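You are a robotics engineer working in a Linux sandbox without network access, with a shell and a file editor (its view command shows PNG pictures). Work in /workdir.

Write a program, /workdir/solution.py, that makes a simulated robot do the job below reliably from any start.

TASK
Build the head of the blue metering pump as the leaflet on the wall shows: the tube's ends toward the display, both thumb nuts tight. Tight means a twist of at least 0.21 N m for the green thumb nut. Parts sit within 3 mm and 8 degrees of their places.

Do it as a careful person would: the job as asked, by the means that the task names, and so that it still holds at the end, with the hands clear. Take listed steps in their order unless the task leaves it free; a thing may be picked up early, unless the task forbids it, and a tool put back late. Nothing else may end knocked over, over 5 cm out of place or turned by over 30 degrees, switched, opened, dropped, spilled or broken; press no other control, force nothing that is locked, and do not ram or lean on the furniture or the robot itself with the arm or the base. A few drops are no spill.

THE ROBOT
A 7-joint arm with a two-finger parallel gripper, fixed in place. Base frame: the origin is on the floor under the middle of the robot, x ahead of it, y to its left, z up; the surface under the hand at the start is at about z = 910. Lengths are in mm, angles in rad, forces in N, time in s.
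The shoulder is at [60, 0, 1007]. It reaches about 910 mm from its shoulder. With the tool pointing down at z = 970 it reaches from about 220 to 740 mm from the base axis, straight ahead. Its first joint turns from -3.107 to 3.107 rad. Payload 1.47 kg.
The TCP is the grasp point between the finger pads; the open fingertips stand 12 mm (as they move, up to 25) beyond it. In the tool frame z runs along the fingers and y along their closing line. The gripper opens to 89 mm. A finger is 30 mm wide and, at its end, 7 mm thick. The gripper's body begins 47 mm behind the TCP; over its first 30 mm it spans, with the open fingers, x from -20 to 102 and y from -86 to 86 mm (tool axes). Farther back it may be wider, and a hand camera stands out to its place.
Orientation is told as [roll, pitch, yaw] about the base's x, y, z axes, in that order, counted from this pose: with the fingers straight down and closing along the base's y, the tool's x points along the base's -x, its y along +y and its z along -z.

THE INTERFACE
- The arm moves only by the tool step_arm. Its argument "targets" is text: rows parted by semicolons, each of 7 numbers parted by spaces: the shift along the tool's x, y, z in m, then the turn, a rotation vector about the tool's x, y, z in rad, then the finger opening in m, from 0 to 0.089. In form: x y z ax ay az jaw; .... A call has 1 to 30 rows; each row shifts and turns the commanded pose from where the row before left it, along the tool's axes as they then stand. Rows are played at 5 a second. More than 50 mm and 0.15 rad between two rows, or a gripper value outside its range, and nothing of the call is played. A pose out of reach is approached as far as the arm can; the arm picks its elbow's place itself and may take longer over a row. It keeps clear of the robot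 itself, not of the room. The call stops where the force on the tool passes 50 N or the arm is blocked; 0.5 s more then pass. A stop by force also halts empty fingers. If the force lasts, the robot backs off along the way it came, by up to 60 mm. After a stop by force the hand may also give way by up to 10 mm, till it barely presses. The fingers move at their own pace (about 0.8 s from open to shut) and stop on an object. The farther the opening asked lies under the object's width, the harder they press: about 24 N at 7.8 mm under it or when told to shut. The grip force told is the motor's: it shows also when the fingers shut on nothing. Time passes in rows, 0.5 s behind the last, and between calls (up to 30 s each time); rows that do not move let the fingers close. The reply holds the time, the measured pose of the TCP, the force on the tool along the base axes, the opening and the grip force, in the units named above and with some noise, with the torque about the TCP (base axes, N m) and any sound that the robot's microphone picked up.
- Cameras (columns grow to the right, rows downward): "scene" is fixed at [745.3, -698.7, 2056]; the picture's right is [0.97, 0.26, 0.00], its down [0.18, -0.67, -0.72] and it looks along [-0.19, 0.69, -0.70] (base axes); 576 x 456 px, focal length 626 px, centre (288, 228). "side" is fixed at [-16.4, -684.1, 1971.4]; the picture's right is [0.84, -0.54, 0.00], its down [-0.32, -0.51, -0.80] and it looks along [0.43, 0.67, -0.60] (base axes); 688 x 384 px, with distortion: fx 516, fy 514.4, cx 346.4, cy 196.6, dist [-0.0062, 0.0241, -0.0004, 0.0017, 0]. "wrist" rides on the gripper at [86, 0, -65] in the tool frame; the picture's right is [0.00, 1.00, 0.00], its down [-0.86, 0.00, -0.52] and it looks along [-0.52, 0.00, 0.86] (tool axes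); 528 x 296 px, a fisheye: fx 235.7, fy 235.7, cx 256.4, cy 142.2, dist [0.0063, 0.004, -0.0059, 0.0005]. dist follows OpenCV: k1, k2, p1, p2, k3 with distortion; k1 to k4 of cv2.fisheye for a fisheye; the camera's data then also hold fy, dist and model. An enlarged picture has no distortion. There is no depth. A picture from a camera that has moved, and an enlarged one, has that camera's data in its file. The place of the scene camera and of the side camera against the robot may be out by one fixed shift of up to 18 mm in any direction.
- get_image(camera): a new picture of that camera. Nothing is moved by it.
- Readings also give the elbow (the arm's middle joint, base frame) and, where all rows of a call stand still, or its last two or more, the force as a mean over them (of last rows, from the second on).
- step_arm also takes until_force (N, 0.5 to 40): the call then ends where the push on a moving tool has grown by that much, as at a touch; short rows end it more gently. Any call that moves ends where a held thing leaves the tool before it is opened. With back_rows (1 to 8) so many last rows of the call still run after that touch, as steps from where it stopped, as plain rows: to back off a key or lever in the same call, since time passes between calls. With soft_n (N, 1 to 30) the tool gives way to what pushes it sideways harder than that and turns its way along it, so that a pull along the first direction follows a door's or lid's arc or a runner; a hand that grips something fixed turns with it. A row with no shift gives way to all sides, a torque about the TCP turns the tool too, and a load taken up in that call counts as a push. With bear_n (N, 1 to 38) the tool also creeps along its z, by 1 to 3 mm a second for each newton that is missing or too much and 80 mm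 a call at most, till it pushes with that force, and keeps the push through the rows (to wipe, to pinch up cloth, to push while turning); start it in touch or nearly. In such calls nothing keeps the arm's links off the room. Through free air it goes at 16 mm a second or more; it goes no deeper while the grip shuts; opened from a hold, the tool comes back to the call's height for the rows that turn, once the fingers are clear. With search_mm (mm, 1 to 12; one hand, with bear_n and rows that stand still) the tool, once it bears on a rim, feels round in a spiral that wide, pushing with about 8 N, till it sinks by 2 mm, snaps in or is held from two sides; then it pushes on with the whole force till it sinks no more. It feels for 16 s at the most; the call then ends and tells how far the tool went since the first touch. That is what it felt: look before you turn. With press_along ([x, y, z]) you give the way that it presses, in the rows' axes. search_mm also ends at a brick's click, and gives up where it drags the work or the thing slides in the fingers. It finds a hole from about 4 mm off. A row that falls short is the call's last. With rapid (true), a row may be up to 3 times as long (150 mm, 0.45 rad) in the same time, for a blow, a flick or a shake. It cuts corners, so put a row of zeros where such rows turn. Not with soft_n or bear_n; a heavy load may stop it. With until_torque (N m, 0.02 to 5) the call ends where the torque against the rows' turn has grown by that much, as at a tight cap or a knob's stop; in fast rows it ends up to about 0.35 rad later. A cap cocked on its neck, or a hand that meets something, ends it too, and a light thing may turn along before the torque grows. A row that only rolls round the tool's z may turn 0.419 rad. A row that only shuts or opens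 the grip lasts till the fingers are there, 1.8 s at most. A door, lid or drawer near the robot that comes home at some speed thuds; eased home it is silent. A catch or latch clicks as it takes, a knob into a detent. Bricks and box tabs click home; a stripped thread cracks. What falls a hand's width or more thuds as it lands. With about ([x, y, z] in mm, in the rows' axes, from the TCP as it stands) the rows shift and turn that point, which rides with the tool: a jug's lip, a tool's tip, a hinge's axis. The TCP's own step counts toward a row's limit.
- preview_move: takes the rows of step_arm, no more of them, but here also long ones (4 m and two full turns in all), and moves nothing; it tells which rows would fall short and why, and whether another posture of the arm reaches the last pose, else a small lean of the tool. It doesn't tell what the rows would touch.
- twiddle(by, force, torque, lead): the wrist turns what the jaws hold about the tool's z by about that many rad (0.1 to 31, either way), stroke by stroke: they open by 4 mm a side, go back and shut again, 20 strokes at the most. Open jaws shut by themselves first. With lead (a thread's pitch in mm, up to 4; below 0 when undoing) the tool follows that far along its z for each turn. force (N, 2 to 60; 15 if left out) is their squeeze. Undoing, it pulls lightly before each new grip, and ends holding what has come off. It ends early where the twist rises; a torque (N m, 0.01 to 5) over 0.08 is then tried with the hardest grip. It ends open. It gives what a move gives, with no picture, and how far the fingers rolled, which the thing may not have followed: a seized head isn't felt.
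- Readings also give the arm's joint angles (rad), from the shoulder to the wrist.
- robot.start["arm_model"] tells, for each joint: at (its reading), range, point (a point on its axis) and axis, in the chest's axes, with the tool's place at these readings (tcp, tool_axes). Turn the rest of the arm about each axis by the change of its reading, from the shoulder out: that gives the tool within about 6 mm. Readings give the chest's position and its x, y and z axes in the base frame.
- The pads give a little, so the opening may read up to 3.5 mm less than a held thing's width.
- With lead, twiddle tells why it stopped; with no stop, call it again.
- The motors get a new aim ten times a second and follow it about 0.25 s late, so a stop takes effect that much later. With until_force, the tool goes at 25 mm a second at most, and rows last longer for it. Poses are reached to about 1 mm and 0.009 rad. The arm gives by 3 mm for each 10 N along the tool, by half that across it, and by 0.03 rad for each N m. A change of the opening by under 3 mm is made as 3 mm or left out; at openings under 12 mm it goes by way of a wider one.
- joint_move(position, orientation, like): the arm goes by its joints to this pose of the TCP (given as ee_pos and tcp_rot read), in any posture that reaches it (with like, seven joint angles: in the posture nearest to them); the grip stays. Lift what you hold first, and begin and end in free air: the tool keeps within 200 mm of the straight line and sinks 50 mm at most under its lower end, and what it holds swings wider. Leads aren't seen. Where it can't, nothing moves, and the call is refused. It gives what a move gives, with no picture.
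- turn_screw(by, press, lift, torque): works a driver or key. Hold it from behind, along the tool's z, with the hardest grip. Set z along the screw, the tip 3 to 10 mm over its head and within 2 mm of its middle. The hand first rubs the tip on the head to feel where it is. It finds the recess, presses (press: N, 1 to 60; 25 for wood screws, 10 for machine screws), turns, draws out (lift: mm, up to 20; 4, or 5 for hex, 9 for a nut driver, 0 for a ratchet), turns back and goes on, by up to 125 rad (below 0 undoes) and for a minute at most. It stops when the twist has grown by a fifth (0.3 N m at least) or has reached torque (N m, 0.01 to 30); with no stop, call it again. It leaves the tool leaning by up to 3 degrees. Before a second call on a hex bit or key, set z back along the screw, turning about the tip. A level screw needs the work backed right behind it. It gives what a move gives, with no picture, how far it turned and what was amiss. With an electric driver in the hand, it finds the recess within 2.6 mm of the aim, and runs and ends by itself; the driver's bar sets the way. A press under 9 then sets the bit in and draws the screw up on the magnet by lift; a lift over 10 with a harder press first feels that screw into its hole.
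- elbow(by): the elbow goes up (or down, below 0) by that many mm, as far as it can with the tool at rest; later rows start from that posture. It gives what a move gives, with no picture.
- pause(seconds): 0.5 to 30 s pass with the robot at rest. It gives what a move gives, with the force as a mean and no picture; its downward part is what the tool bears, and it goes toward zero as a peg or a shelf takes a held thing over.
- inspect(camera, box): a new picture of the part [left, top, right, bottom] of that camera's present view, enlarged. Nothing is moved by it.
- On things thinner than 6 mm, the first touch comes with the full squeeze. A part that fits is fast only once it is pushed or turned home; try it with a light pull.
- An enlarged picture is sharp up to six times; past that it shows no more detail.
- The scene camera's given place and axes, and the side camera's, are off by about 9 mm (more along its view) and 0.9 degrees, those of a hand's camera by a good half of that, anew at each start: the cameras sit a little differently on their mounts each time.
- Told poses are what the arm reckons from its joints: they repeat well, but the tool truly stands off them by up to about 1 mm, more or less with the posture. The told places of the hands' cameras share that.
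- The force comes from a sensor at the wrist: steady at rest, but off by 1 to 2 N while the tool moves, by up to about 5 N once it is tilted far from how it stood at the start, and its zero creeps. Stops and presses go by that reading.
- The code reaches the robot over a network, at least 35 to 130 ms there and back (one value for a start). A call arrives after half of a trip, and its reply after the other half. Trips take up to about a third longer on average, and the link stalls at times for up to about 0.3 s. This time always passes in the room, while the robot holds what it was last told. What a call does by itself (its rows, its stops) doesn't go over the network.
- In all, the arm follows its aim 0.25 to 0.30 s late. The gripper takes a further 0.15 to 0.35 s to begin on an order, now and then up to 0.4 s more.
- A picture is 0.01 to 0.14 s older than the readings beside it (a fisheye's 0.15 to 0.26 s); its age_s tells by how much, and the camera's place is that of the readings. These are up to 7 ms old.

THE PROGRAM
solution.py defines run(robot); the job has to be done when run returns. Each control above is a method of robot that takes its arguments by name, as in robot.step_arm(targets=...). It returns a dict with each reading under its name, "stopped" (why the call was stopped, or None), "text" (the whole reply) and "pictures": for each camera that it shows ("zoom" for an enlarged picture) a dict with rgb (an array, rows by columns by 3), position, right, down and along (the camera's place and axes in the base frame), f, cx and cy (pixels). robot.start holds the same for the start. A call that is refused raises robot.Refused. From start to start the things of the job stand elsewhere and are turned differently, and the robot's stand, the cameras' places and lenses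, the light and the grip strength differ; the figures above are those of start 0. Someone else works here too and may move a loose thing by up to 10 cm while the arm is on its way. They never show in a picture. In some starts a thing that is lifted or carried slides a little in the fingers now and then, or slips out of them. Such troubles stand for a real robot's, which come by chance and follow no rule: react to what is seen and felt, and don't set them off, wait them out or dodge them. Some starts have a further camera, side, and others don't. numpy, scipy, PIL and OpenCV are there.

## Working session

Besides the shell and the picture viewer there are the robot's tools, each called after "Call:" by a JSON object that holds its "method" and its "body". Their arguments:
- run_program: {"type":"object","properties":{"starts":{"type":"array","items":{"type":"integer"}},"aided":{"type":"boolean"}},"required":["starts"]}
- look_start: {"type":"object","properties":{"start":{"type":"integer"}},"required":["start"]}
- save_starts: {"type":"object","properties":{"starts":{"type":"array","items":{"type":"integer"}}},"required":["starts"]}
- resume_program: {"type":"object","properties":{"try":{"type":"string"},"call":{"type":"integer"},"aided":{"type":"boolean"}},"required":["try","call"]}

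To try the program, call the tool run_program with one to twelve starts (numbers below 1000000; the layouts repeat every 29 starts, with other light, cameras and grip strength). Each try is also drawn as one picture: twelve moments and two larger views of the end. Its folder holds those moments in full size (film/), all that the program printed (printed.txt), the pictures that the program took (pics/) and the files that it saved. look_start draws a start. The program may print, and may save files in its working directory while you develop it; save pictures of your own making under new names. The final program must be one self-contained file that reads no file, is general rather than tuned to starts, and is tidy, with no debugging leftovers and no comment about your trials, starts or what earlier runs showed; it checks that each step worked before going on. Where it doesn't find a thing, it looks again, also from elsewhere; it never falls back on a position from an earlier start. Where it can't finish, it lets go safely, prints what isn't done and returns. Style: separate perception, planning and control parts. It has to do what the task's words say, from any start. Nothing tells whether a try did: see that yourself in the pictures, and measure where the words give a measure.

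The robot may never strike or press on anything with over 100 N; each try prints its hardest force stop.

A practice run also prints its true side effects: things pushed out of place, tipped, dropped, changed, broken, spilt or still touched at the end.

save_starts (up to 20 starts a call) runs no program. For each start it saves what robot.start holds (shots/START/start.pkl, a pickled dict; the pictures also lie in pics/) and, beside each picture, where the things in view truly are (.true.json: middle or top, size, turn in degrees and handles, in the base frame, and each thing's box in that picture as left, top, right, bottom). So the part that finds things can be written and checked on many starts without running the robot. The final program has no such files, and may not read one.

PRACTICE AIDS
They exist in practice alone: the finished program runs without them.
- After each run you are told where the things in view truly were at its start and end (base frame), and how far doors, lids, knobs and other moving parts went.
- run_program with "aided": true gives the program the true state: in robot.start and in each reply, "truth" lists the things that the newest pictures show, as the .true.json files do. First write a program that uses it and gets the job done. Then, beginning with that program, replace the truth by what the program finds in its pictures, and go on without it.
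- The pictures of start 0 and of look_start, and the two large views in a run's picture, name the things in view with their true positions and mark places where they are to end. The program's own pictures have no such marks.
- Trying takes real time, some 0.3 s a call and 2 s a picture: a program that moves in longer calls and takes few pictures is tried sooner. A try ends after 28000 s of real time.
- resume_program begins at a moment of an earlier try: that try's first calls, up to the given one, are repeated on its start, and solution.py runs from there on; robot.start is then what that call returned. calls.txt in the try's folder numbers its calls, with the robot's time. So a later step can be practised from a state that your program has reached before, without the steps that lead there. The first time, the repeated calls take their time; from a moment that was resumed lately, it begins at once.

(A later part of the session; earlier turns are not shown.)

View /workdir/runs/053_start28/film.png

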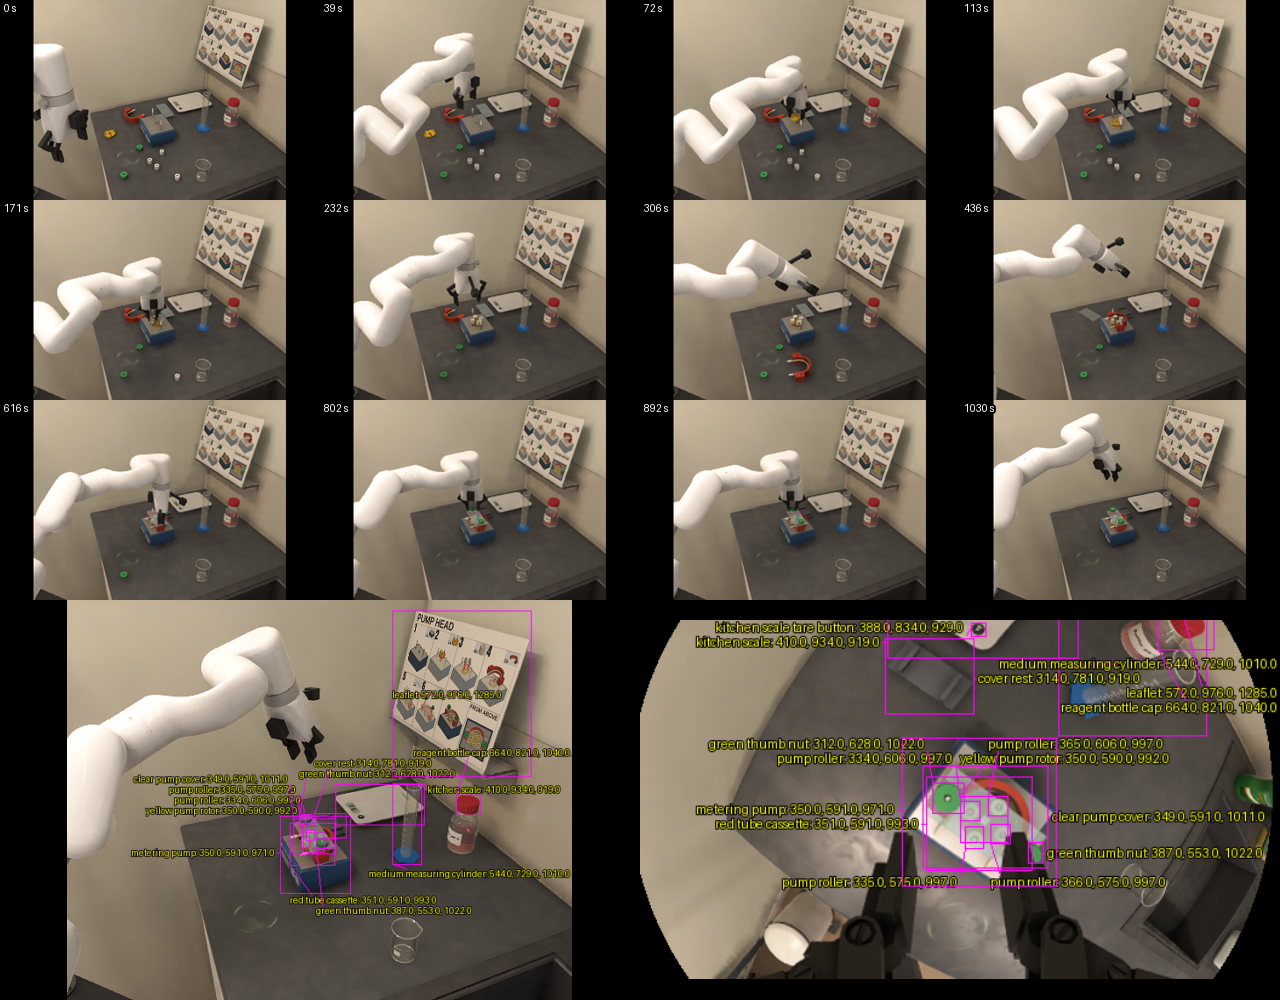

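```bash
cd /workdir; wc -l src/*.py; cat src/00_head.py src/10_geometry.py src/20_robot_model.py src/30_parts.py
```

```text
   23 src/00_head.py
   88 src/10_geometry.py
  111 src/20_robot_model.py
  297 src/30_parts.py
   98 src/40_view.py
  145 src/42_outline.py
   83 src/44_pump.py
  212 src/46_bench.py
  279 src/50_plan.py
  119 src/60_arm.py
  274 src/70_job.py
 1729 total
"""Builds the head of the metering pump: rotor, four rollers, cassette, cover, two thumb nuts.

Lengths are in mm, angles in rad. Poses are 4 x 4 matrices in the base frame. The hand frame is
the tool frame turned over: z runs up the wrist, y along the closing line, the camera sits at -x.
"""
import re
from copy import copy
from dataclasses import dataclass, replace
from itertools import product

import cv2
import numpy as np
from scipy import ndimage
from scipy.spatial.transform import Rotation

PI = np.pi
PATIENCE = 9                # setbacks in a row after which a step is given up


class Setback(Exception):
    """A step did not work; looking again and repeating it may help."""


# ==================================================================================================
# Geometry
# ==================================================================================================

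def frame(position=(0, 0, 0), yaw=0.0, lean=0.0, roll=0.0):
    """The pose that is turned by yaw about z, rolled about its own x and leant about its own y."""
    pose = np.eye(4)
    pose[:3, :3] = Rotation.from_euler("ZXY", [yaw, roll, lean]).as_matrix()
    pose[:3, 3] = position
    return pose


def nudge(change):
    """The pose given by a shift and a rotation vector."""
    pose = frame(change[:3])
    pose[:3, :3] = Rotation.from_rotvec(change[3:6]).as_matrix()
    return pose


def change_of(pose):
    return np.r_[pose[:3, 3], Rotation.from_matrix(pose[:3, :3]).as_rotvec()]


def yaw_of(pose):
    return np.arctan2(-pose[0, 1], pose[1, 1])


def slant_of(pose):
    """Its lean and its roll."""
    return np.array([np.arctan2(-pose[2, 0], pose[2, 2]), np.arcsin(np.clip(pose[2, 1], -1, 1))])


def raised(pose, height):
    return frame((0, 0, height)) @ pose


def apply(pose, points):
    return np.asarray(points) @ pose[:3, :3].T + pose[:3, 3]


def inverse(pose):
    return np.linalg.inv(pose)


def wrap(angle, period=2 * PI):
    return (angle + period / 2) % period - period / 2


def gap(a, b):
    """Level distance between two poses."""
    return np.linalg.norm(a[:2, 3] - b[:2, 3])


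def distance(a, b):
    """How far apart two poses are, with a turn counted by the way it makes 60 mm off its axis."""
    return np.linalg.norm(change_of(inverse(a) @ b) * (1, 1, 1, 60, 60, 60))


def box_distance(points, boxes):
    """Distance from each point to the nearest box (lower corner, upper corner); < 0 inside."""
    nearest = np.full(len(points), np.inf)
    for low, high in boxes:
        out = np.maximum(low - points, points - high)
        away = np.linalg.norm(np.maximum(out, 0), axis=1) + np.minimum(out.max(axis=1), 0)
        nearest = np.minimum(nearest, away)
    return nearest


def screened(eye, points, boxes):
    """Which points are hidden from the eye by one of the boxes."""
    hidden = np.zeros(len(points), bool)
    sight = points - eye + 1e-9
    for low, high in boxes:
        a, b = (low - eye) / sight, (high - eye) / sight
        enter, leave = np.minimum(a, b).max(axis=1), np.maximum(a, b).min(axis=1)
        hidden |= (enter < leave) & (enter < 1) & (leave > 0)
    return hidden


def pierces(eye, points, radius, bottom, top):
    """Which lines of sight through the points pass through a drum about the z axis."""
    sight = points - eye + 1e-9
    ends = (np.array([bottom, top]) - eye[2]) / sight[:, 2:]
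    nearest = -(sight[:, :2] @ eye[:2]) / (sight[:, :2] ** 2).sum(axis=1)
    nearest = np.clip(nearest, ends.min(axis=1), ends.max(axis=1))
    return np.linalg.norm(eye[:2] + nearest[:, None] * sight[:, :2], axis=1) < radius


# ==================================================================================================
# The robot's build
# ==================================================================================================

TOOL_IN_HAND = np.diag([-1.0, 1.0, -1.0, 1.0])
SHOULDER = np.array([60.0, 0.0, 1007.0])
UPPER_ARM, FOREARM, FOREARM_KINK = 297.7, 351.2, 0.22
ARM_SPAN = 642.0            # shoulder to wrist centre, with the elbow not quite straight
WRIST_LENGTH, WRIST_OFFSET = 246.8, 76.0
FULL_OPENING = 89.0
CAMERA = (-86.0, 0.0, 65.0)
PALM = np.array([(-42, -52, 42), (38, 52, 150)])
LEANS = np.linspace(-0.55, 0.75, 14)    # within these the hand's body stays off the bench
SKIM = 1.5                  # how closely the fingertips may come to a surface


def finger_reach(opening):
    """How far the fingertips stand beyond the TCP."""
    return np.interp(opening, [19, 28, 40, 56, 70, 89], [25.3, 25.2, 24.3, 22, 19, 12.5])


def tip_height(hand, opening):
    """Height of the fingertips' lowest corner."""
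    outer = opening / 2 + 7
    corners = list(product((-15, 15), (-outer, outer), [-finger_reach(opening)]))
    return apply(hand, corners)[:, 2].min()


def backed_off(hand, height):
    """The hand drawn up in the plane of its pads, which so pass what lies between them."""
    closing = hand[:3, 1]
    return frame(height * ((0, 0, 1) - closing[2] * closing) / (1 - closing[2] ** 2)) @ hand


def finger_boxes(opening):
    half, tip = opening / 2, -finger_reach(opening)
    boxes = []
    for depth, outer, low, high in ((16, half + 8, tip, tip + 11),
                                    (16, half + 16, tip + 11, tip + 42),
                                    (18, half + 37, tip + 42, tip + 62),
                                    (18, 57 + 0.36 * opening, tip + 62, 75)):
        boxes += [[(-depth, half, low), (depth, outer, high)],
                  [(-depth, -outer, low), (depth, -half, high)]]
    return np.array(boxes)


def hand_boxes(opening):
    """Fingers, body, motor, camera and wrist, in the hand frame."""
    return np.concatenate([finger_boxes(opening), [PALM,
                                                   [(30, -18, 75), (58, 18, 128)],
                                                   [(-112, -16, 47), (-38, 16, 130)],
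                                                   [(-50, -50, 150), (50, 50, 290)]]])


def azimuth(position):
    return np.arctan2(position[1] - SHOULDER[1], position[0] - SHOULDER[0])


def outward(position):
    return np.array([np.cos(azimuth(position)), np.sin(azimuth(position)), 0.0])


def stretch(hand):
    """The way from the shoulder to the wrist's centre, which stands off the hand's axis."""
    up = hand[:3, 2]
    way = hand[:3, 3] + WRIST_LENGTH * up - SHOULDER
    across = way - up * (way @ up)
    return way - WRIST_OFFSET * across / np.linalg.norm(across)


def slack(hand):
    """How much of the arm's reach this pose of the hand leaves unused; < 0 if out of reach."""
    return ARM_SPAN - np.linalg.norm(stretch(hand))


def within_reach(hand):
    """The pose, drawn toward the robot if it lies beyond the arm's reach."""
    for _ in range(60):
        if slack(hand) > -1:
            break
        hand = frame(-5 * outward(hand[:3, 3])) @ hand
    return hand


def tipped(hand):
    """The pose, swung about the fingertips toward the robot if it lies beyond the arm's reach."""
    if slack(hand) >= 0:
        return hand
    beyond = finger_reach(FULL_OPENING / 2)
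    tips = apply(hand, (0, 0, -beyond))
    way, axis = tips - SHOULDER, np.cross(tips - SHOULDER, hand[:3, 2])
    far, wrist = np.linalg.norm(way), np.hypot(WRIST_LENGTH + beyond, WRIST_OFFSET)
    needed = np.arccos(max((ARM_SPAN ** 2 - far ** 2 - wrist ** 2) / (2 * far * wrist), -1))
    present = np.arccos(way @ hand[:3, 2] / far) + np.arcsin(WRIST_OFFSET / wrist)
    return nudge([*tips, *(needed - present) * axis / np.linalg.norm(axis)]) @ frame(-tips) @ hand


def wrist_bend(hand):
    """The sine of the angle by which the hand points down from the forearm, with the elbow up."""
    way = stretch(hand)
    span = np.clip(np.linalg.norm(way), 100, ARM_SPAN)
    corner = np.arccos((span ** 2 + FOREARM ** 2 - UPPER_ARM ** 2) / (2 * span * FOREARM))
    dip = corner + FOREARM_KINK - np.arctan2(way[2], np.hypot(way[0], way[1]))
    return frame(yaw=np.arctan2(way[1], way[0]), lean=dip)[:3, 2] @ hand[:3, 2]


def winding(hand):
    """The hand's yaw against the arm's plane; the last joint is in mid range where this is 0."""
    return wrap(yaw_of(hand) - azimuth(hand[:3, 3]) - PI)


# ==================================================================================================
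# The pump and its parts
# ==================================================================================================
# A part's frame is at the middle of its underside. The pump's frame is at the middle of its top
# plate, with the display toward -x. An outline is an array of rows (point, tangent, tone): the
# tone, a weighting of red, green and blue, is higher to the left of the tangent, seen from above.

EITHER, LIGHT = (0, 0, 0), (0.33, 0.33, 0.33)
RED, GREEN, BLUE = (1, -0.5, -0.3), (-0.55, 1, -0.45), (0, 0, 1)
YELLOW, STEEL = (1, 0, -1), (1, 0, -0.4)


def arc(x, y, z, radius, count, tone, start=0.0, end=2 * PI):
    angles = start + (end - start) * (np.arange(count) + 0.5) / count
    way = np.sign(end - start)
    return np.array([[x + radius * np.cos(a), y + radius * np.sin(a), z,
                      -way * np.sin(a), way * np.cos(a), 0, *tone] for a in angles])


def hole(x, y, z, radius, count, tone):
    return arc(x, y, z, radius, count, tone, 2 * PI, 0.0)


def lines(corners, z, spacing, tone):
    rows = []
    for a, b in zip(np.array(corners, float), np.array(corners[1:], float)):
        length = np.linalg.norm(b - a)
        for share in np.linspace(0.1, 0.9, max(int(length / spacing), 2)):
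            rows.append([*(a + share * (b - a)), z, *(b - a) / length, 0, *tone])
    return np.array(rows)


def rectangle(x, y):
    return [(-x, -y), (x, -y), (x, y), (-x, y), (-x, -y)]


def placed(outline, pose):
    tangents = outline[:, 3:6] @ pose[:3, :3].T
    return np.hstack([apply(pose, outline[:, :3]), tangents, outline[:, 6:]])


def flat(*pieces):
    """The outline of a part that is known by its top face, the same for every eye."""
    outline = np.vstack(pieces)
    return lambda eye: outline


def turned(drums, bevel, bore, tone, bore_tone):
    """The outline of a bored stack of drums (radius, bottom, top), for an eye in its frame.

    The bevel tells how far inside the sides and the ends their rims show.
    """
    rims = np.array(drums) + (-bevel[0], bevel[1], -bevel[1])

    def outline(eye):
        near, away = np.arctan2(eye[1], eye[0]), np.hypot(eye[0], eye[1])
        pieces = []
        for (radius, bottom, top), (rim, *ends) in zip(drums, rims):
            pieces += [arc(0, 0, z, rim, int(16 + 2.6 * radius), tone) for z in ends]
            if away - radius > 0.15 * abs(eye[2]):
                pieces += [[radius * np.cos(a), radius * np.sin(a), z, 0, 0, 1, *tone]
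                           for a in near + np.arccos(radius / away) * np.array([-1, 1])
                           for z in np.arange(bottom + 2, top - 1, 2.0)]
        rows = np.vstack(pieces)
        for core in rims + (-0.02, 0.02, -0.02):
            rows = rows[~pierces(eye, rows[:, :3], *core)]
        height = drums[-1][2]
        leftward = np.cross(eye - rows[:, :3], rows[:, 3:6])
        inward = [0, 0, height / 2] - rows[:, :3]
        rows[:, 3:6] *= np.sign((leftward * inward).sum(axis=1, keepdims=True))
        if eye[2] - height > 0.3 * away:
            return np.vstack([rows, hole(0, 0, height - 0.25, bore, 20, bore_tone)])
        if -eye[2] > 0.3 * away:
            return np.vstack([rows, arc(0, 0, 0.25, bore, 20, bore_tone)])
        return rows
    return outline


def rested(drums, tilt):
    """The pose of a stack of drums that rests at this tilt with its middle over the origin."""
    lowest = min(z * np.cos(tilt) - radius * abs(np.sin(tilt))
                 for radius, *ends in drums for z in ends)
    return frame((-drums[-1][2] / 2 * np.sin(tilt), 0, -lowest), 0, tilt)


def extrude(tops, floor=0.0):
    """Points that fill the columns from the given points down to the floor."""
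    tops = np.reshape(tops, (-1, 3))
    drops = np.arange(0, tops[:, 2].max(initial=floor) - floor + 8, 8)
    points = np.vstack([tops - (0, 0, drop) for drop in drops])
    return np.maximum(points[points[:, 2] > floor - 6], (-np.inf, -np.inf, floor))


@dataclass
class Grip:
    hand: np.ndarray            # in the part's frame
    penalty: float
    excess: float = 0.0         # by how much the part may be wider between the pads than usual
    seat: np.ndarray = None     # once planned: where the part goes, in the pump's frame,
    landing: np.ndarray = None  # or else the hand's pose for setting it down on the bench


def grip_on(x, y, yaw, lean, width, tip):
    """The hand with its pads round (x, y) and the lowest corner of its fingertips at height tip."""
    tips = frame((x, y, tip + 15 * abs(np.sin(lean))), yaw, lean)
    return tips @ frame((0, 0, finger_reach(width)))


def rolled(hand, roll, pivot, width, tip):
    """The hand rolled about the part's x through the pivot, with the fingertips at height tip."""
    hand = frame(pivot, roll=roll) @ inverse(frame(pivot)) @ hand
    return backed_off(hand, tip - tip_height(hand, width))


def grips_round(width, tip, leans):
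    """Grips across a round part from every side, with penalties for leaning and for going aside."""
    return [Grip(frame(yaw=yaw) @ grip_on(aside, 0, 0, lean, width, max(tip - 8 * lean, SKIM)),
                 25 * lean + 0.7 * abs(aside))
            for yaw, lean, aside in product(np.arange(24) * PI / 12, leans, (0, -8, 8))]


def cassette_grips():
    """Grips across either end block; one that leans inward keeps back from the arc."""
    return [Grip(grip_on((62.5 + max(-20 * lean, 0)) * side, -5, (facing > 0) * PI,
                         -lean * side * facing, 34, 12 - 10 * abs(lean)),
                 25 * abs(lean) + 8 * (facing != side) + 5 * (lean < 0))
            for side, facing, lean in product((-1, 1), (-1, 1), (-0.3, -0.15, 0, 0.15, 0.3, 0.45))]


def rolled_cassette_grips():
    return [Grip(rolled(grip.hand, roll, (0, -5, 20), 34, 3), grip.penalty + 60 * abs(roll))
            for grip, roll in product(cassette_grips(), (-0.3, -0.15, 0.15, 0.3))]


def cover_grips():
    """Grips across its width. It is so thin that the hand may also roll, to reach farther."""
    grips = []
    for x, yaw, lean in product(range(-48, 49, 12), (0, PI), np.linspace(-0.3, 0.6, 7)):
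        deep, skimming = (grip_on(x, 0, yaw, lean, 56, tip) for tip in (-3 - 15 * abs(lean), SKIM))
        penalty = 25 * abs(lean) + 0.25 * abs(x)
        grips += [Grip(deep, penalty), Grip(skimming, penalty + 9 + 30 * abs(lean))]
        grips += [Grip(rolled(deep, roll, (0, 0, 3), 56, SKIM - REST_HEIGHT), penalty + 10)
                  for roll in (-0.2, 0.2)]
    return grips


def skewed_cover_grips():
    """Grips slantwise across its middle, by the lower corners of the leaning pads."""
    grips = []
    for skew, side, yaw, lean in product((0.35, 0.5, 0.65), (-1, 1), (0, PI),
                                         np.linspace(0.45, 0.75, 7)):
        width = 56 / np.cos(skew) + 13 * np.tan(skew)
        hand = frame(yaw=yaw + side * skew) @ grip_on(2 - 15 * np.cos(lean), 0, 0, lean, width, 0)
        grips.append(Grip(hand, 25 * lean + 20 * skew, width - 56))
    return grips


@dataclass(eq=False)
class Kind:
    name: str
    outline: callable       # gives it for an eye in the part's frame
    size: tuple             # of its footprint, long side first
    shows: callable         # tells from (light, red, green, blue) of the bench map where it may lie
    width: float            # between the pads
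    grips: list
    turns: int              # how many turns about z leave it the same; 0 if it is round
    entry: float            # height over the plate of the shaft, pin or studs that take it
    floor: float            # height over the plate of what lies under the fingers at its seat
    lies: tuple = (np.eye(4),)      # the poses in which it may lie over a spot of the bench
    drums: tuple = ()       # of a small round part, which may topple
    thread: float = 0.0     # how far over its seat it comes to bear on a thread
    extras: tuple = ()      # points of its body beyond the outline
    rough: tuple = ()       # further grips, which reach farther but only do for shifting it
    boxes: tuple = ()       # that hold its body, where one box round it would be too coarse

    def __post_init__(self):
        top = self.outline(np.array([0, 0, 1e3]))[:, :3]
        self.height = np.ceil(top[:, 2].max())
        self.radius = np.linalg.norm(top[:, :2], axis=1).max()
        self.solid = extrude(np.vstack([top, *self.extras]))
        self.boxes = np.array(self.boxes or [(self.solid.min(axis=0) * (1, 1, 0), top.max(axis=0))])


BENCH_HEIGHT = 910.0        # roughly; the pump's plate tells it exactly
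PLATE_HEIGHT = 68.0         # over the bench
REST_HEIGHT = 18.0          # of the block on which the cover is kept
HOUSING = (62.5, 75.0)
HOUSING_BOX = np.array([[(-61, -73.5, -PLATE_HEIGHT), (61, 73.5, -3)]])
STUDS, STUD_HEIGHT, SHAFT_HEIGHT = (-53.0, 53.0), 54.0, 16.0
PINS = [(22 * np.cos(k * PI / 2), 22 * np.sin(k * PI / 2)) for k in range(4)]
PLATE = lines(rectangle(55.7, 68.7), -0.35, 4.0, STEEL)
PUMP_SOLID = np.vstack([extrude(lines(rectangle(*HOUSING), 0, 5, EITHER)[:, :3], -PLATE_HEIGHT),
                        *[extrude(arc(0, y, STUD_HEIGHT, 3, 6, EITHER)[:, :3]) for y in STUDS],
                        extrude(arc(0, 0, SHAFT_HEIGHT, 7, 10, EITHER)[:, :3]),
                        [(x, y, 0) for x, y in product(range(-60, 61, 15), range(-75, 76, 15))]])
BLOCK = [(39.5, 0), (39.5, -22), (64, -22), (64, 12), (47, 12)]
ROLLER_DRUMS, NUT_DRUMS = [(9.55, 0, 18)], [(8, 0, 6), (14.25, 6, 16)]

ROTOR = Kind(
    "rotor", flat(arc(0, 0, 10, 27, 60, YELLOW), lines(rectangle(5.4, 5.4)[::-1], 10, 1.5, YELLOW),
                  *[arc(x, y, 28, 1.85, 10, BLUE) for x, y in PINS]),
    (54, 54), lambda light, red, green, blue: (green > 0.98) & (blue < 0.75) & (red > 1.15),
    width=54, grips=grips_round(54, SKIM, (0, 0.12)), turns=4, entry=SHAFT_HEIGHT, floor=0)
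ROLLER = Kind(
    "roller", turned(ROLLER_DRUMS, (0.3, 0.1), 3.35, EITHER, LIGHT),
    (19, 19), lambda light, red, green, blue: (light > 1.55) & (abs(red - blue) < 0.25),
    width=19, grips=grips_round(19, 8, (0, 0.15, 0.3)), turns=0, entry=28, floor=28,
    lies=[frame(), *[frame(yaw=yaw) @ rested(ROLLER_DRUMS, PI / 2) for yaw in (0, PI / 2)]],
    drums=ROLLER_DRUMS)
CASSETTE = Kind(
    "cassette", flat(arc(0, 0, 30, 48, 24, RED, 0.35, PI - 0.35),
                     arc(0, 0, 30, 39.5, 24, RED, PI, 0),
                     lines(BLOCK, 30, 3.5, RED),
                     lines([(-x, y) for x, y in BLOCK[::-1]], 30, 3.5, RED),
                     *[hole(x, 0, 30, 3.6, 14, RED) for x in STUDS]),
    (128, 70), lambda light, red, green, blue: (red > 1.25) & (green < 0.93),
    width=34, grips=cassette_grips(), turns=1, entry=STUD_HEIGHT, floor=0,
    rough=rolled_cassette_grips(), extras=[(x, y, 24) for x, y in product((-36, 36), (-30, -38, -46))],
    boxes=[((-64, -22, 0), (-32, 12, 30)), ((32, -22, 0), (64, 12, 30)),
           ((-47, 12, 0), (47, 30, 30)), ((-37, 30, 0), (37, 48, 30)),
           ((-40, -46, 14), (-32, -22, 24)), ((32, -46, 14), (40, -22, 24))])
COVER = Kind(
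    "cover", flat(lines(rectangle(64, 28), 6, 3.0, EITHER),
                  *[hole(x, 0, 6, 3.6, 10, EITHER) for x in STUDS]),
    (128, 56), lambda light, red, green, blue: (light > 1.3) & (red < 0.985) & (blue < 1.15),
    width=56, grips=cover_grips(), turns=2, entry=STUD_HEIGHT, floor=30,
    rough=skewed_cover_grips(), lies=(frame((0, 0, REST_HEIGHT)), frame()))
NUT = Kind(
    "thumb nut", turned(NUT_DRUMS, (0.2, 0.4), 3.35, GREEN, GREEN),
    (28, 14), lambda light, red, green, blue: (green > 1.17) & (red < 0.9),
    width=28, grips=grips_round(28, 4, (0, 0.15, 0.3, 0.45)), turns=0, entry=STUD_HEIGHT, floor=36,
    lies=[rested(NUT_DRUMS, tilt) for tilt in (0, PI / 4, PI / 2, PI)], drums=NUT_DRUMS, thread=6.5)
KINDS = (ROTOR, ROLLER, CASSETTE, COVER, NUT)


@dataclass(eq=False)
class Part:
    kind: Kind
    pose: np.ndarray
    level: float = 0.0      # for a loose part: the height of the bench or face that it lies on
    askew: bool = False     # whether it has come to rest on other things, at any height and slant

    @property
    def middle(self):
        return apply(self.pose, (0, 0, self.kind.height / 2))

    @property
    def tilt(self):
        return np.arccos(np.clip(self.pose[2, 2], -1, 1))

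    @property
    def toppled(self):
        return self.tilt > 0.1 and not self.askew

    @property
    def turns(self):
        """How many turns about the vertical leave it looking alike as it lies; 0 if all do."""
        if np.sin(self.tilt) < 0.3:
            return self.kind.turns
        return 4 if len(self.kind.drums) == 1 else 1

    @property
    def spot(self):
        """The pose on its level over which it lies."""
        x, y, _ = self.middle if self.kind.drums else self.pose[:3, 3]
        return frame((x, y, self.level), yaw_of(self.pose))

    @property
    def solid(self):
        return apply(self.pose, self.kind.solid)

    def distance_to(self, point):
        return box_distance(apply(inverse(self.pose), [point]), self.kind.boxes)[0]

    def moved(self, motion):
        return replace(self, pose=motion @ self.pose)

    def outline(self, eye):
        return placed(self.kind.outline(apply(inverse(self.pose), eye)), self.pose)


# The leaflet's steps, each with its seat: a roller's in the rotor's frame, the rest in the pump's.
# The cassette's arc goes to the back, which brings the tube's ends toward the display.
STEPS = [Part(ROTOR, frame()),
         *[Part(ROLLER, frame((x, y, 10))) for x, y in PINS],
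         Part(CASSETTE, frame(yaw=-PI / 2)),
         Part(COVER, frame((0, 0, 30), PI / 2)),
         *[Part(NUT, frame((0, y, 36))) for y in STUDS]]
THREAD_PITCH = 1.0
TIGHT, TIGHTENING = 0.21, 0.3       # N m: the least that counts, and what is aimed for


def missing(kind, parts):
    """Whether the steps take more of this kind than there are among the parts."""
    return sum(part.kind is kind for part in parts) < sum(step.kind is kind for step in STEPS)
```

```bash
cd /workdir; cat src/50_plan.py src/60_arm.py
```

```text
# ==================================================================================================
# Planning
# ==================================================================================================

AMPLE = 15.0                # room beyond which more is of no use
SPREAD, RELEASE = 12.0, 8.0     # opening beyond a part's width, to take it and to let it go
HOVER = 14.0                # how high a part is brought over its shaft, pin or studs
DETOUR = 25.0               # the gain in merit for which a part is set down and taken anew


def turn_between(start, start_winding, goal):
    """The change of yaw from one pose to another, the way round that the last joint allows."""
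    return winding(goal) - start_winding + wrap(azimuth(goal[:3, 3]) - azimuth(start[:3, 3]))


def trace(start, start_winding, stations, step):
    """Closely spaced poses through the stations."""
    poses, wound = [], start_winding
    for goal in stations:
        shift = goal[:3, 3] - start[:3, 3]
        turn, tip = turn_between(start, wound, goal), slant_of(goal) - slant_of(start)
        count = np.ceil(max(np.linalg.norm(shift) / step, np.linalg.norm([turn, *tip]) / 0.12, 1))
        for share in np.arange(1, count + 1) / count:
            poses.append(frame(start[:3, 3] + share * shift, yaw_of(start) + share * turn,
                               *slant_of(start) + share * tip))
        start, wound = goal, winding(goal)
    return poses


def facing_out(position, lean, wound=0.0):
    """The hand at a position, with the camera on the side away from the robot unless wound."""
    return frame(position, azimuth(position) + PI + wound, lean)


def lookout_stations():
    """Poses from which the camera sweeps the whole bench."""
    return [facing_out(SHOULDER + apply(frame(yaw=bearing), (320, 0, 240)), 0.7)
            for bearing in (0.0, 0.7, -0.7)]


def survey_stations(pump, attempt):
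    """Poses high over the bench from which the camera sees all round the pump, from many sides."""
    out = outward(pump)
    left = np.cross((0, 0, 1), out)
    middle = pump + (0, 0, 260) + apply(frame(yaw=2.4 * attempt), (min(10 * attempt, 25), 0, 0))
    return [within_reach(facing_out(middle + ahead * out + aside * left, lean))
            for ahead, aside, lean in ((-200, 0, 0.65), (-230, -20, 0.2), (-190, -170, 0.25),
                                       (-60, -200, 0.4), (-50, -130, 0.9), (20, 0, 0.8),
                                       (-50, 130, 0.9), (-70, 130, 0.35), (-200, 140, 0.4))]


def calibration_stations(pump):
    return [within_reach(facing_out(pump + [0, 0, 145] - 25 * outward(pump), 0.0, wound))
            for wound in (-1.9, 0.0, 1.9)]


def clearance(pose, boxes, points):
    """How far boxes that ride with a pose stay off the points; AMPLE at most."""
    points = apply(inverse(pose), points)
    near = ((points > boxes.min(axis=(0, 1)) - AMPLE) & (points < boxes.max(axis=(0, 1)) + AMPLE))
    return box_distance(points[near.all(axis=1)], boxes).min(initial=AMPLE)


def merit(hand, opening, points, lift=20.0):
    """The room round the hand in this pose, less what is awkward about it and lifting from it."""
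    wound, spare = abs(winding(hand)), slack(raised(hand, lift))
    twisted = wound + 100 * max(wound - 2.7, 0)
    strained = 0.4 * max(30 - spare, 0) + 6 * max(-spare, 0)
    folded = 0.3 * max(300 - np.linalg.norm(stretch(hand)), 0)
    straight = 80 * max(0.45 - wrist_bend(hand), 0)
    room = clearance(hand, hand_boxes(opening), points)
    return room - 2 * max(4 - room, 0) - twisted - strained - folded - straight


def rate_grips(scene, part, grips, tried):
    """For each grip: its merit for taking this part, which should stay in view.

    Grips that are like the poses already tried in vain count for less.
    """
    kind, level = part.kind, part.level
    points, body = scene.obstacles(level, but=part), apply(inverse(scene.pump), part.solid[::5])
    ratings = []
    for grip in grips:
        hand = part.pose @ grip.hand
        hidden = screened(apply(inverse(scene.pump) @ hand, CAMERA), body, HOUSING_BOX).mean()
        sunk = max(level + SKIM - 0.8 - tip_height(hand, kind.width), 0)
        repeated = sum(max(1 - distance(hand, pose) / 60, 0) for pose in tried)
        penalty = grip.penalty + 12 * hidden + 100 * sunk + 20 * repeated
        ratings.append(merit(hand, kind.width + grip.excess + SPREAD, points) - penalty)
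    return np.array(ratings)


def best_spot(scene, part, hands):
    """The pose on the bench that has most room for a part, and for these hand poses round it."""
    kind, points = part.kind, scene.obstacles(scene.bench, but=part)

    def rating(spot, free):
        room = min(merit(spot @ hand, kind.width + SPREAD, points) for hand in hands)
        return room - max(kind.radius + 30 - free, 0) - 0.01 * gap(spot, part.pose)

    places = [(frame((x, y, scene.bench)), free) for x, y, free in scene.clearings]
    spots = [(place @ frame(yaw=yaw), free) for place, free in (*places, (part.spot, np.inf))
             for yaw in np.arange(12) * PI / 6]
    return max(spots, key=lambda spot: rating(*spot))[0]


def plan_fitting(scene, part, seat, tried):
    """The best grip for going straight to the seat, its rating, and the best for the seat alone."""
    kind = part.kind
    points = scene.obstacles(scene.pump[2, 3] + kind.floor, but=part)
    count = kind.turns or 12
    seats = [seat @ frame(yaw=2 * PI * k / count) for k in range(count)]
    takings, lift = rate_grips(scene, part, kind.grips, tried), kind.entry + HOVER - seat[2, 3]
    grips, ratings, fittings = [], [], []
    for index, place in product(np.argsort(-takings)[:400 // count], seats):
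        grip = replace(kind.grips[index], seat=place)
        start, goal = part.pose @ grip.hand, scene.pump @ place @ grip.hand
        fitting = merit(goal, kind.width + RELEASE, points, lift)
        turn = turn_between(start, winding(start), goal)
        grips.append(grip)
        ratings.append(takings[index] + fitting - 2 * abs(turn))
        fittings.append(fitting - grip.penalty)
    return grips[np.argmax(ratings)], max(ratings), grips[np.argmax(fittings)]


def plan_transfer(scene, part, seat, tried):
    """The grip that takes a part to its seat; if none suits both places, to where one does."""
    kind = part.kind
    direct, rating, wanted = plan_fitting(scene, part, seat, tried)
    if rating > -DETOUR:
        return direct
    grips = [*kind.grips, *kind.rough]
    takings = rate_grips(scene, part, grips, tried)
    grip = grips[takings.argmax()]
    landing = raised(grip.hand, max(SKIM - tip_height(grip.hand, kind.width), 0))
    spot = best_spot(scene, part, [landing, wanted.hand])
    others = replace(scene, loose=[other for other in scene.loose if other is not part])
    _, later, _ = plan_fitting(others, Part(kind, spot, spot[2, 3]), seat, [])
    worth = min(takings.max(), later) > rating + DETOUR
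    return replace(grip, landing=spot @ landing) if worth else direct


def next_tilts(part):
    """The tilts that take a toppled part a quarter turn at most toward standing."""
    if part.tilt > 0.75 * PI:
        return [PI / 2]
    return [0, PI] if len(part.kind.drums) == 1 else [0]


def handlings(part, goals):
    """Grips that take a round part as it lies and land it at the origin at one of these tilts.

    It turns as the hand changes its lean; what is left of the turn, it does itself as it settles.
    """
    kind = part.kind
    _, bottom, top = kind.drums[-1]
    band = [(0, 0, z) for z in np.arange(bottom + 0.5, top)]
    spins = [0] if part.turns else np.arange(12) * PI / 6
    grips = []
    for goal, facing, lean, aside in product(goals, (-1, 1), LEANS, range(-12, 13, 2)):
        hand = grip_on(aside, 0, (facing < 0) * PI, lean, kind.width, SKIM)
        held = inverse(hand) @ rested(kind.drums, part.tilt)
        x, _, z = apply(held, band).T
        hold = ((np.abs(x) < 14) & (z > 0.5 - finger_reach(kind.width))).sum()
        wanted = lean + facing * (goal - part.tilt)
        left = wanted - np.clip(wanted, LEANS[0], LEANS[-1])
        if hold >= 4 and abs(left) < 0.35:
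            landing = rested(kind.drums, goal - facing * left) @ inverse(held)
            drop = max(SKIM - tip_height(landing, kind.width), 0)
            penalty = drop + 20 * abs(left) + 1.5 * max(11 - hold, 0) + 3 * abs(lean - 0.1)
            grips += [Grip(frame(yaw=spin) @ inverse(held), penalty, landing=raised(landing, drop))
                      for spin in spins]
    return sorted(grips, key=lambda grip: grip.penalty)


def plan_righting(scene, part, tried):
    """The grip that sets a toppled part down a step nearer upright.

    Where there is no room for the grip that turns it, it is only carried to where there is.
    """
    def best(grips):
        ratings = rate_grips(scene, part, grips, tried)
        return ratings.max() + grips[0].penalty, grips[ratings.argmax()]

    turnings = handlings(part, next_tilts(part))
    rating, grip = best(turnings)
    hands = [grip.landing]
    if rating < 0:
        _, grip = best(handlings(part, [part.tilt]))
        hands = [grip.landing, rested(part.kind.drums, part.tilt) @ turnings[0].hand]
    return replace(grip, landing=best_spot(scene, part, hands) @ grip.landing)


def plan_stroke(nut):
    """The hand's poses for a clockwise stroke on a nut; it leans only if the reach asks for it."""
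    for lean in np.arange(0, 0.51, 0.1):
        hand = frame((0, 0, 9.5), lean=lean) @ frame((0, 0, finger_reach(NUT.width)))
        stroke = [facing_out(nut[:3, 3], 0.0, wound) @ hand for wound in np.linspace(0.7, -0.7, 11)]
        if min(slack(raised(pose, 10)) for pose in stroke) > 0:
            break
    return stroke


def hover(hand, height):
    return tipped(backed_off(hand, height))


def climb(hand, level):
    """Stations from a pose to a level over it: clear of the work, then inward if the reach ends."""
    clear = hover(hand, np.clip(level - hand[2, 3], 0, 150))
    return [clear, within_reach(raised(clear, max(level - clear[2, 3], 0)))]


def approaches(scene, start, goal):
    """Stations from which a held part, already turned, may cover the last stretch to its goal.

    Onto the pump it comes from the front or the back, which is the short way and between the studs.
    """
    ways = [((start - goal)[:3, 3] * min(120 / (gap(start, goal) + 1e-6), 1), 25)]
    if gap(goal, scene.pump) < 80 < gap(start, scene.pump):
        ways += [(side * 120 * scene.pump[:3, 0], 0) for side in (-1, 1)]
    return [([frame(way) @ goal, goal], penalty) for way, penalty in ways]


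def plan_route(scene, start, start_winding, goal, opening, held):
    """Stations up, across and down to the goal, and the least room along them.

    A held part is carried no higher than the things on the way ask, so that it cannot fall far.
    """
    things, boxes = scene.things(), hand_boxes(opening)
    everything = np.vstack([things, scene.walls])

    def room(hand):
        free = clearance(hand, boxes, everything)
        return min(free, clearance(hand @ held.pose, held.kind.boxes, things)) if held else free

    def lowest_free(hand):
        enough = max(room(goal) - 1, 6) if held and gap(hand, goal) < 80 else AMPLE
        best = (-np.inf, None)
        for height in np.arange(floor, scene.bench + 291, 10):
            free = room(tipped(raised(hand, height - hand[2, 3])))
            if free > best[0] + 1:
                best = (free, height)
            if free >= enough:
                break
        return best[1]

    def arched(stations, inward):
        path = [start, *trace(start, start_winding, stations, 20)]
        bulge = inward * np.sin(np.linspace(0, PI, len(path)))
        path = [frame(-by * outward(hand[:3, 3])) @ hand for by, hand in zip(bulge, path)]
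        needed = ndimage.maximum_filter1d([lowest_free(hand) for hand in path], 3)
        needed[[0, -1]] = np.maximum(needed[[0, -1]], (start[2, 3], goal[2, 3]))
        heights = np.minimum(np.maximum.accumulate(needed),
                             np.maximum.accumulate(needed[::-1])[::-1])
        return [tipped(raised(hand, height - hand[2, 3])) for hand, height in zip(path, heights)]

    floor = goal[2, 3] - (goal[2, 3] - scene.bench - (68 if held else 165)) // 10 * 10
    routes = []
    for inward in (0, 60, 120, 180):
        for stations, penalty in approaches(scene, start, goal) if held else [([goal], 0)]:
            path = arched(stations, inward)
            free = min(room(hand) for hand in path)
            lack = max(min(room(path[0]), room(path[-1]), 12) - 2 - free, 0)
            cost = 30 * lack + penalty + max(hand[2, 3] for hand in path) + len(path)
            routes.append((cost, lack, [*path, goal], free))
        _, lack, route, free = min(routes, key=lambda entry: entry[0])
        if not lack:
            break
    return route, free


def pinched(part, grip):
    """Where a part (hand frame) comes to sit once the pads have centred and squared it."""
    pose = inverse(grip.hand)
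    pose[[0, 2], 3] += apply(part.pose, grip.hand[:3, 3])[[0, 2]]
    return Part(part.kind, pose)


# ==================================================================================================
# Control
# ==================================================================================================

FELL_SHORT = "the arm fell short"


def numbers(values):
    return " ".join(f"{value:.6f}" for value in values)


class Arm:
    """Moves the hand, works the fingers and takes pictures."""

    def __init__(self, robot):
        self.robot = robot
        self.reading = robot.start
        self.jaw = min(self.width, FULL_OPENING)
        self.aim = self.pose
        self.mount = np.eye(4)
        self.lens = self.picture()

    @property
    def pose(self):
        pose = frame(self.reading["ee_pos"])
        pose[:3, :3] = Rotation.from_euler("xyz", self.reading["tcp_rot"]).as_matrix()
        return pose

    @property
    def width(self):
        return self.reading["width"]

    @property
    def winding(self):
        """The present winding, with the last joint telling which way round the hand is turned."""
        told = -self.reading["joint angles"][6]
        return told + wrap(winding(self.pose) - told)

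    def call(self, control, **arguments):
        try:
            return getattr(self.robot, control)(**arguments)
        except self.robot.Refused as refusal:
            self.aim = self.pose
            raise Setback(f"the robot refused {control}: {refusal}") from refusal

    def follow(self, poses, **options):
        """Runs through closely spaced poses; returns why the robot stopped early, if it did.

        The joints stick a little, so the commanded pose is reckoned by averaging the readings.
        """
        for first in range(0, len(poses), 30):
            rows = []
            for pose in poses[first:first + 30]:
                step = change_of(TOOL_IN_HAND @ inverse(self.aim) @ pose @ TOOL_IN_HAND)
                rows.append(numbers([*step[:3] / 1000, *step[3:], self.jaw / 1000]))
                self.aim = pose
            self.reading = self.call("step_arm", targets="; ".join(rows), **options)
            error = change_of(inverse(self.aim) @ self.pose)
            short = np.linalg.norm(error[:3]) > 6 or np.linalg.norm(error[3:]) > 0.06
            if self.reading["stopped"] or short:
                self.aim = self.pose
                return self.reading["stopped"] or FELL_SHORT
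        self.aim = self.aim @ nudge(0.35 * error)
        return None

    def move(self, *stations, step=40.0, **options):
        """Goes through the stations in straight lines and comes to rest."""
        poses = trace(self.aim, self.winding, stations, step)
        stop = self.follow(poses + poses[-1:] * 2, **options)
        if stop is FELL_SHORT and self.raise_elbow():
            reached = np.argmin([distance(self.aim, pose) for pose in poses])
            poses = trace(self.aim, self.winding, poses[reached:], step)
            stop = self.follow(poses + poses[-1:] * 2, **options)
        return stop

    def raise_elbow(self):
        """Brings the elbow back up if the hand's turns have swung it out; tells if they had."""
        swung = abs(np.cross(outward(self.aim[:3, 3]), self.reading["elbow"] - SHOULDER)[2]) > 60
        if swung:
            self.reading = self.call("elbow", by=200)
            self.aim = self.pose
        return swung

    def grip(self, opening):
        self.jaw = float(np.clip(opening, 0, FULL_OPENING))
        self.follow([self.aim])

    def feel_for_hole(self):
        """Works the held part into its hole, then eases off what still strains it sideways."""
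        self.follow([self.aim] * 2, bear_n=6, search_mm=3)
        self.follow([self.aim] * 4, soft_n=1.5)
        self.aim = self.pose

    def screw_down(self, torque):
        """Turns the nut between the fingers a few times round; returns the twist that it met."""
        opening = self.jaw
        self.reading = self.call("twiddle", by=25, lead=THREAD_PITCH, torque=torque)
        self.aim, stop = self.pose, self.reading["stopped"] or ""
        self.grip(opening)
        told = re.search(r"about ([\d.]+) N m", stop)
        return float(told[1]) if told else torque * ("rose to the torque" in stop)

    def picture(self, camera="wrist"):
        picture = self.call("get_image", camera=camera)["pictures"][camera]
        if camera != "wrist":
            return View(picture)
        return View(picture, self.mount, self.pose, self.width)

    def close_up(self, point, radius):
        """An enlarged wrist picture of the ball of this radius round the point."""
        local = apply(inverse(self.pose @ self.lens.in_hand @ self.mount), [point])
        half = np.clip(self.lens.focal * radius / np.linalg.norm(local), 44, 146)
        size = np.array(self.lens.rgb.shape[1::-1])
        middle = np.clip(self.lens.pixels(local)[0], half, size - half)
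        box = [int(round(value)) for value in (*(middle - half), *(middle + half))]
        picture = self.call("inspect", camera="wrist", box=box)["pictures"]["zoom"]
        return View(picture, self.mount, self.pose, self.width)
```

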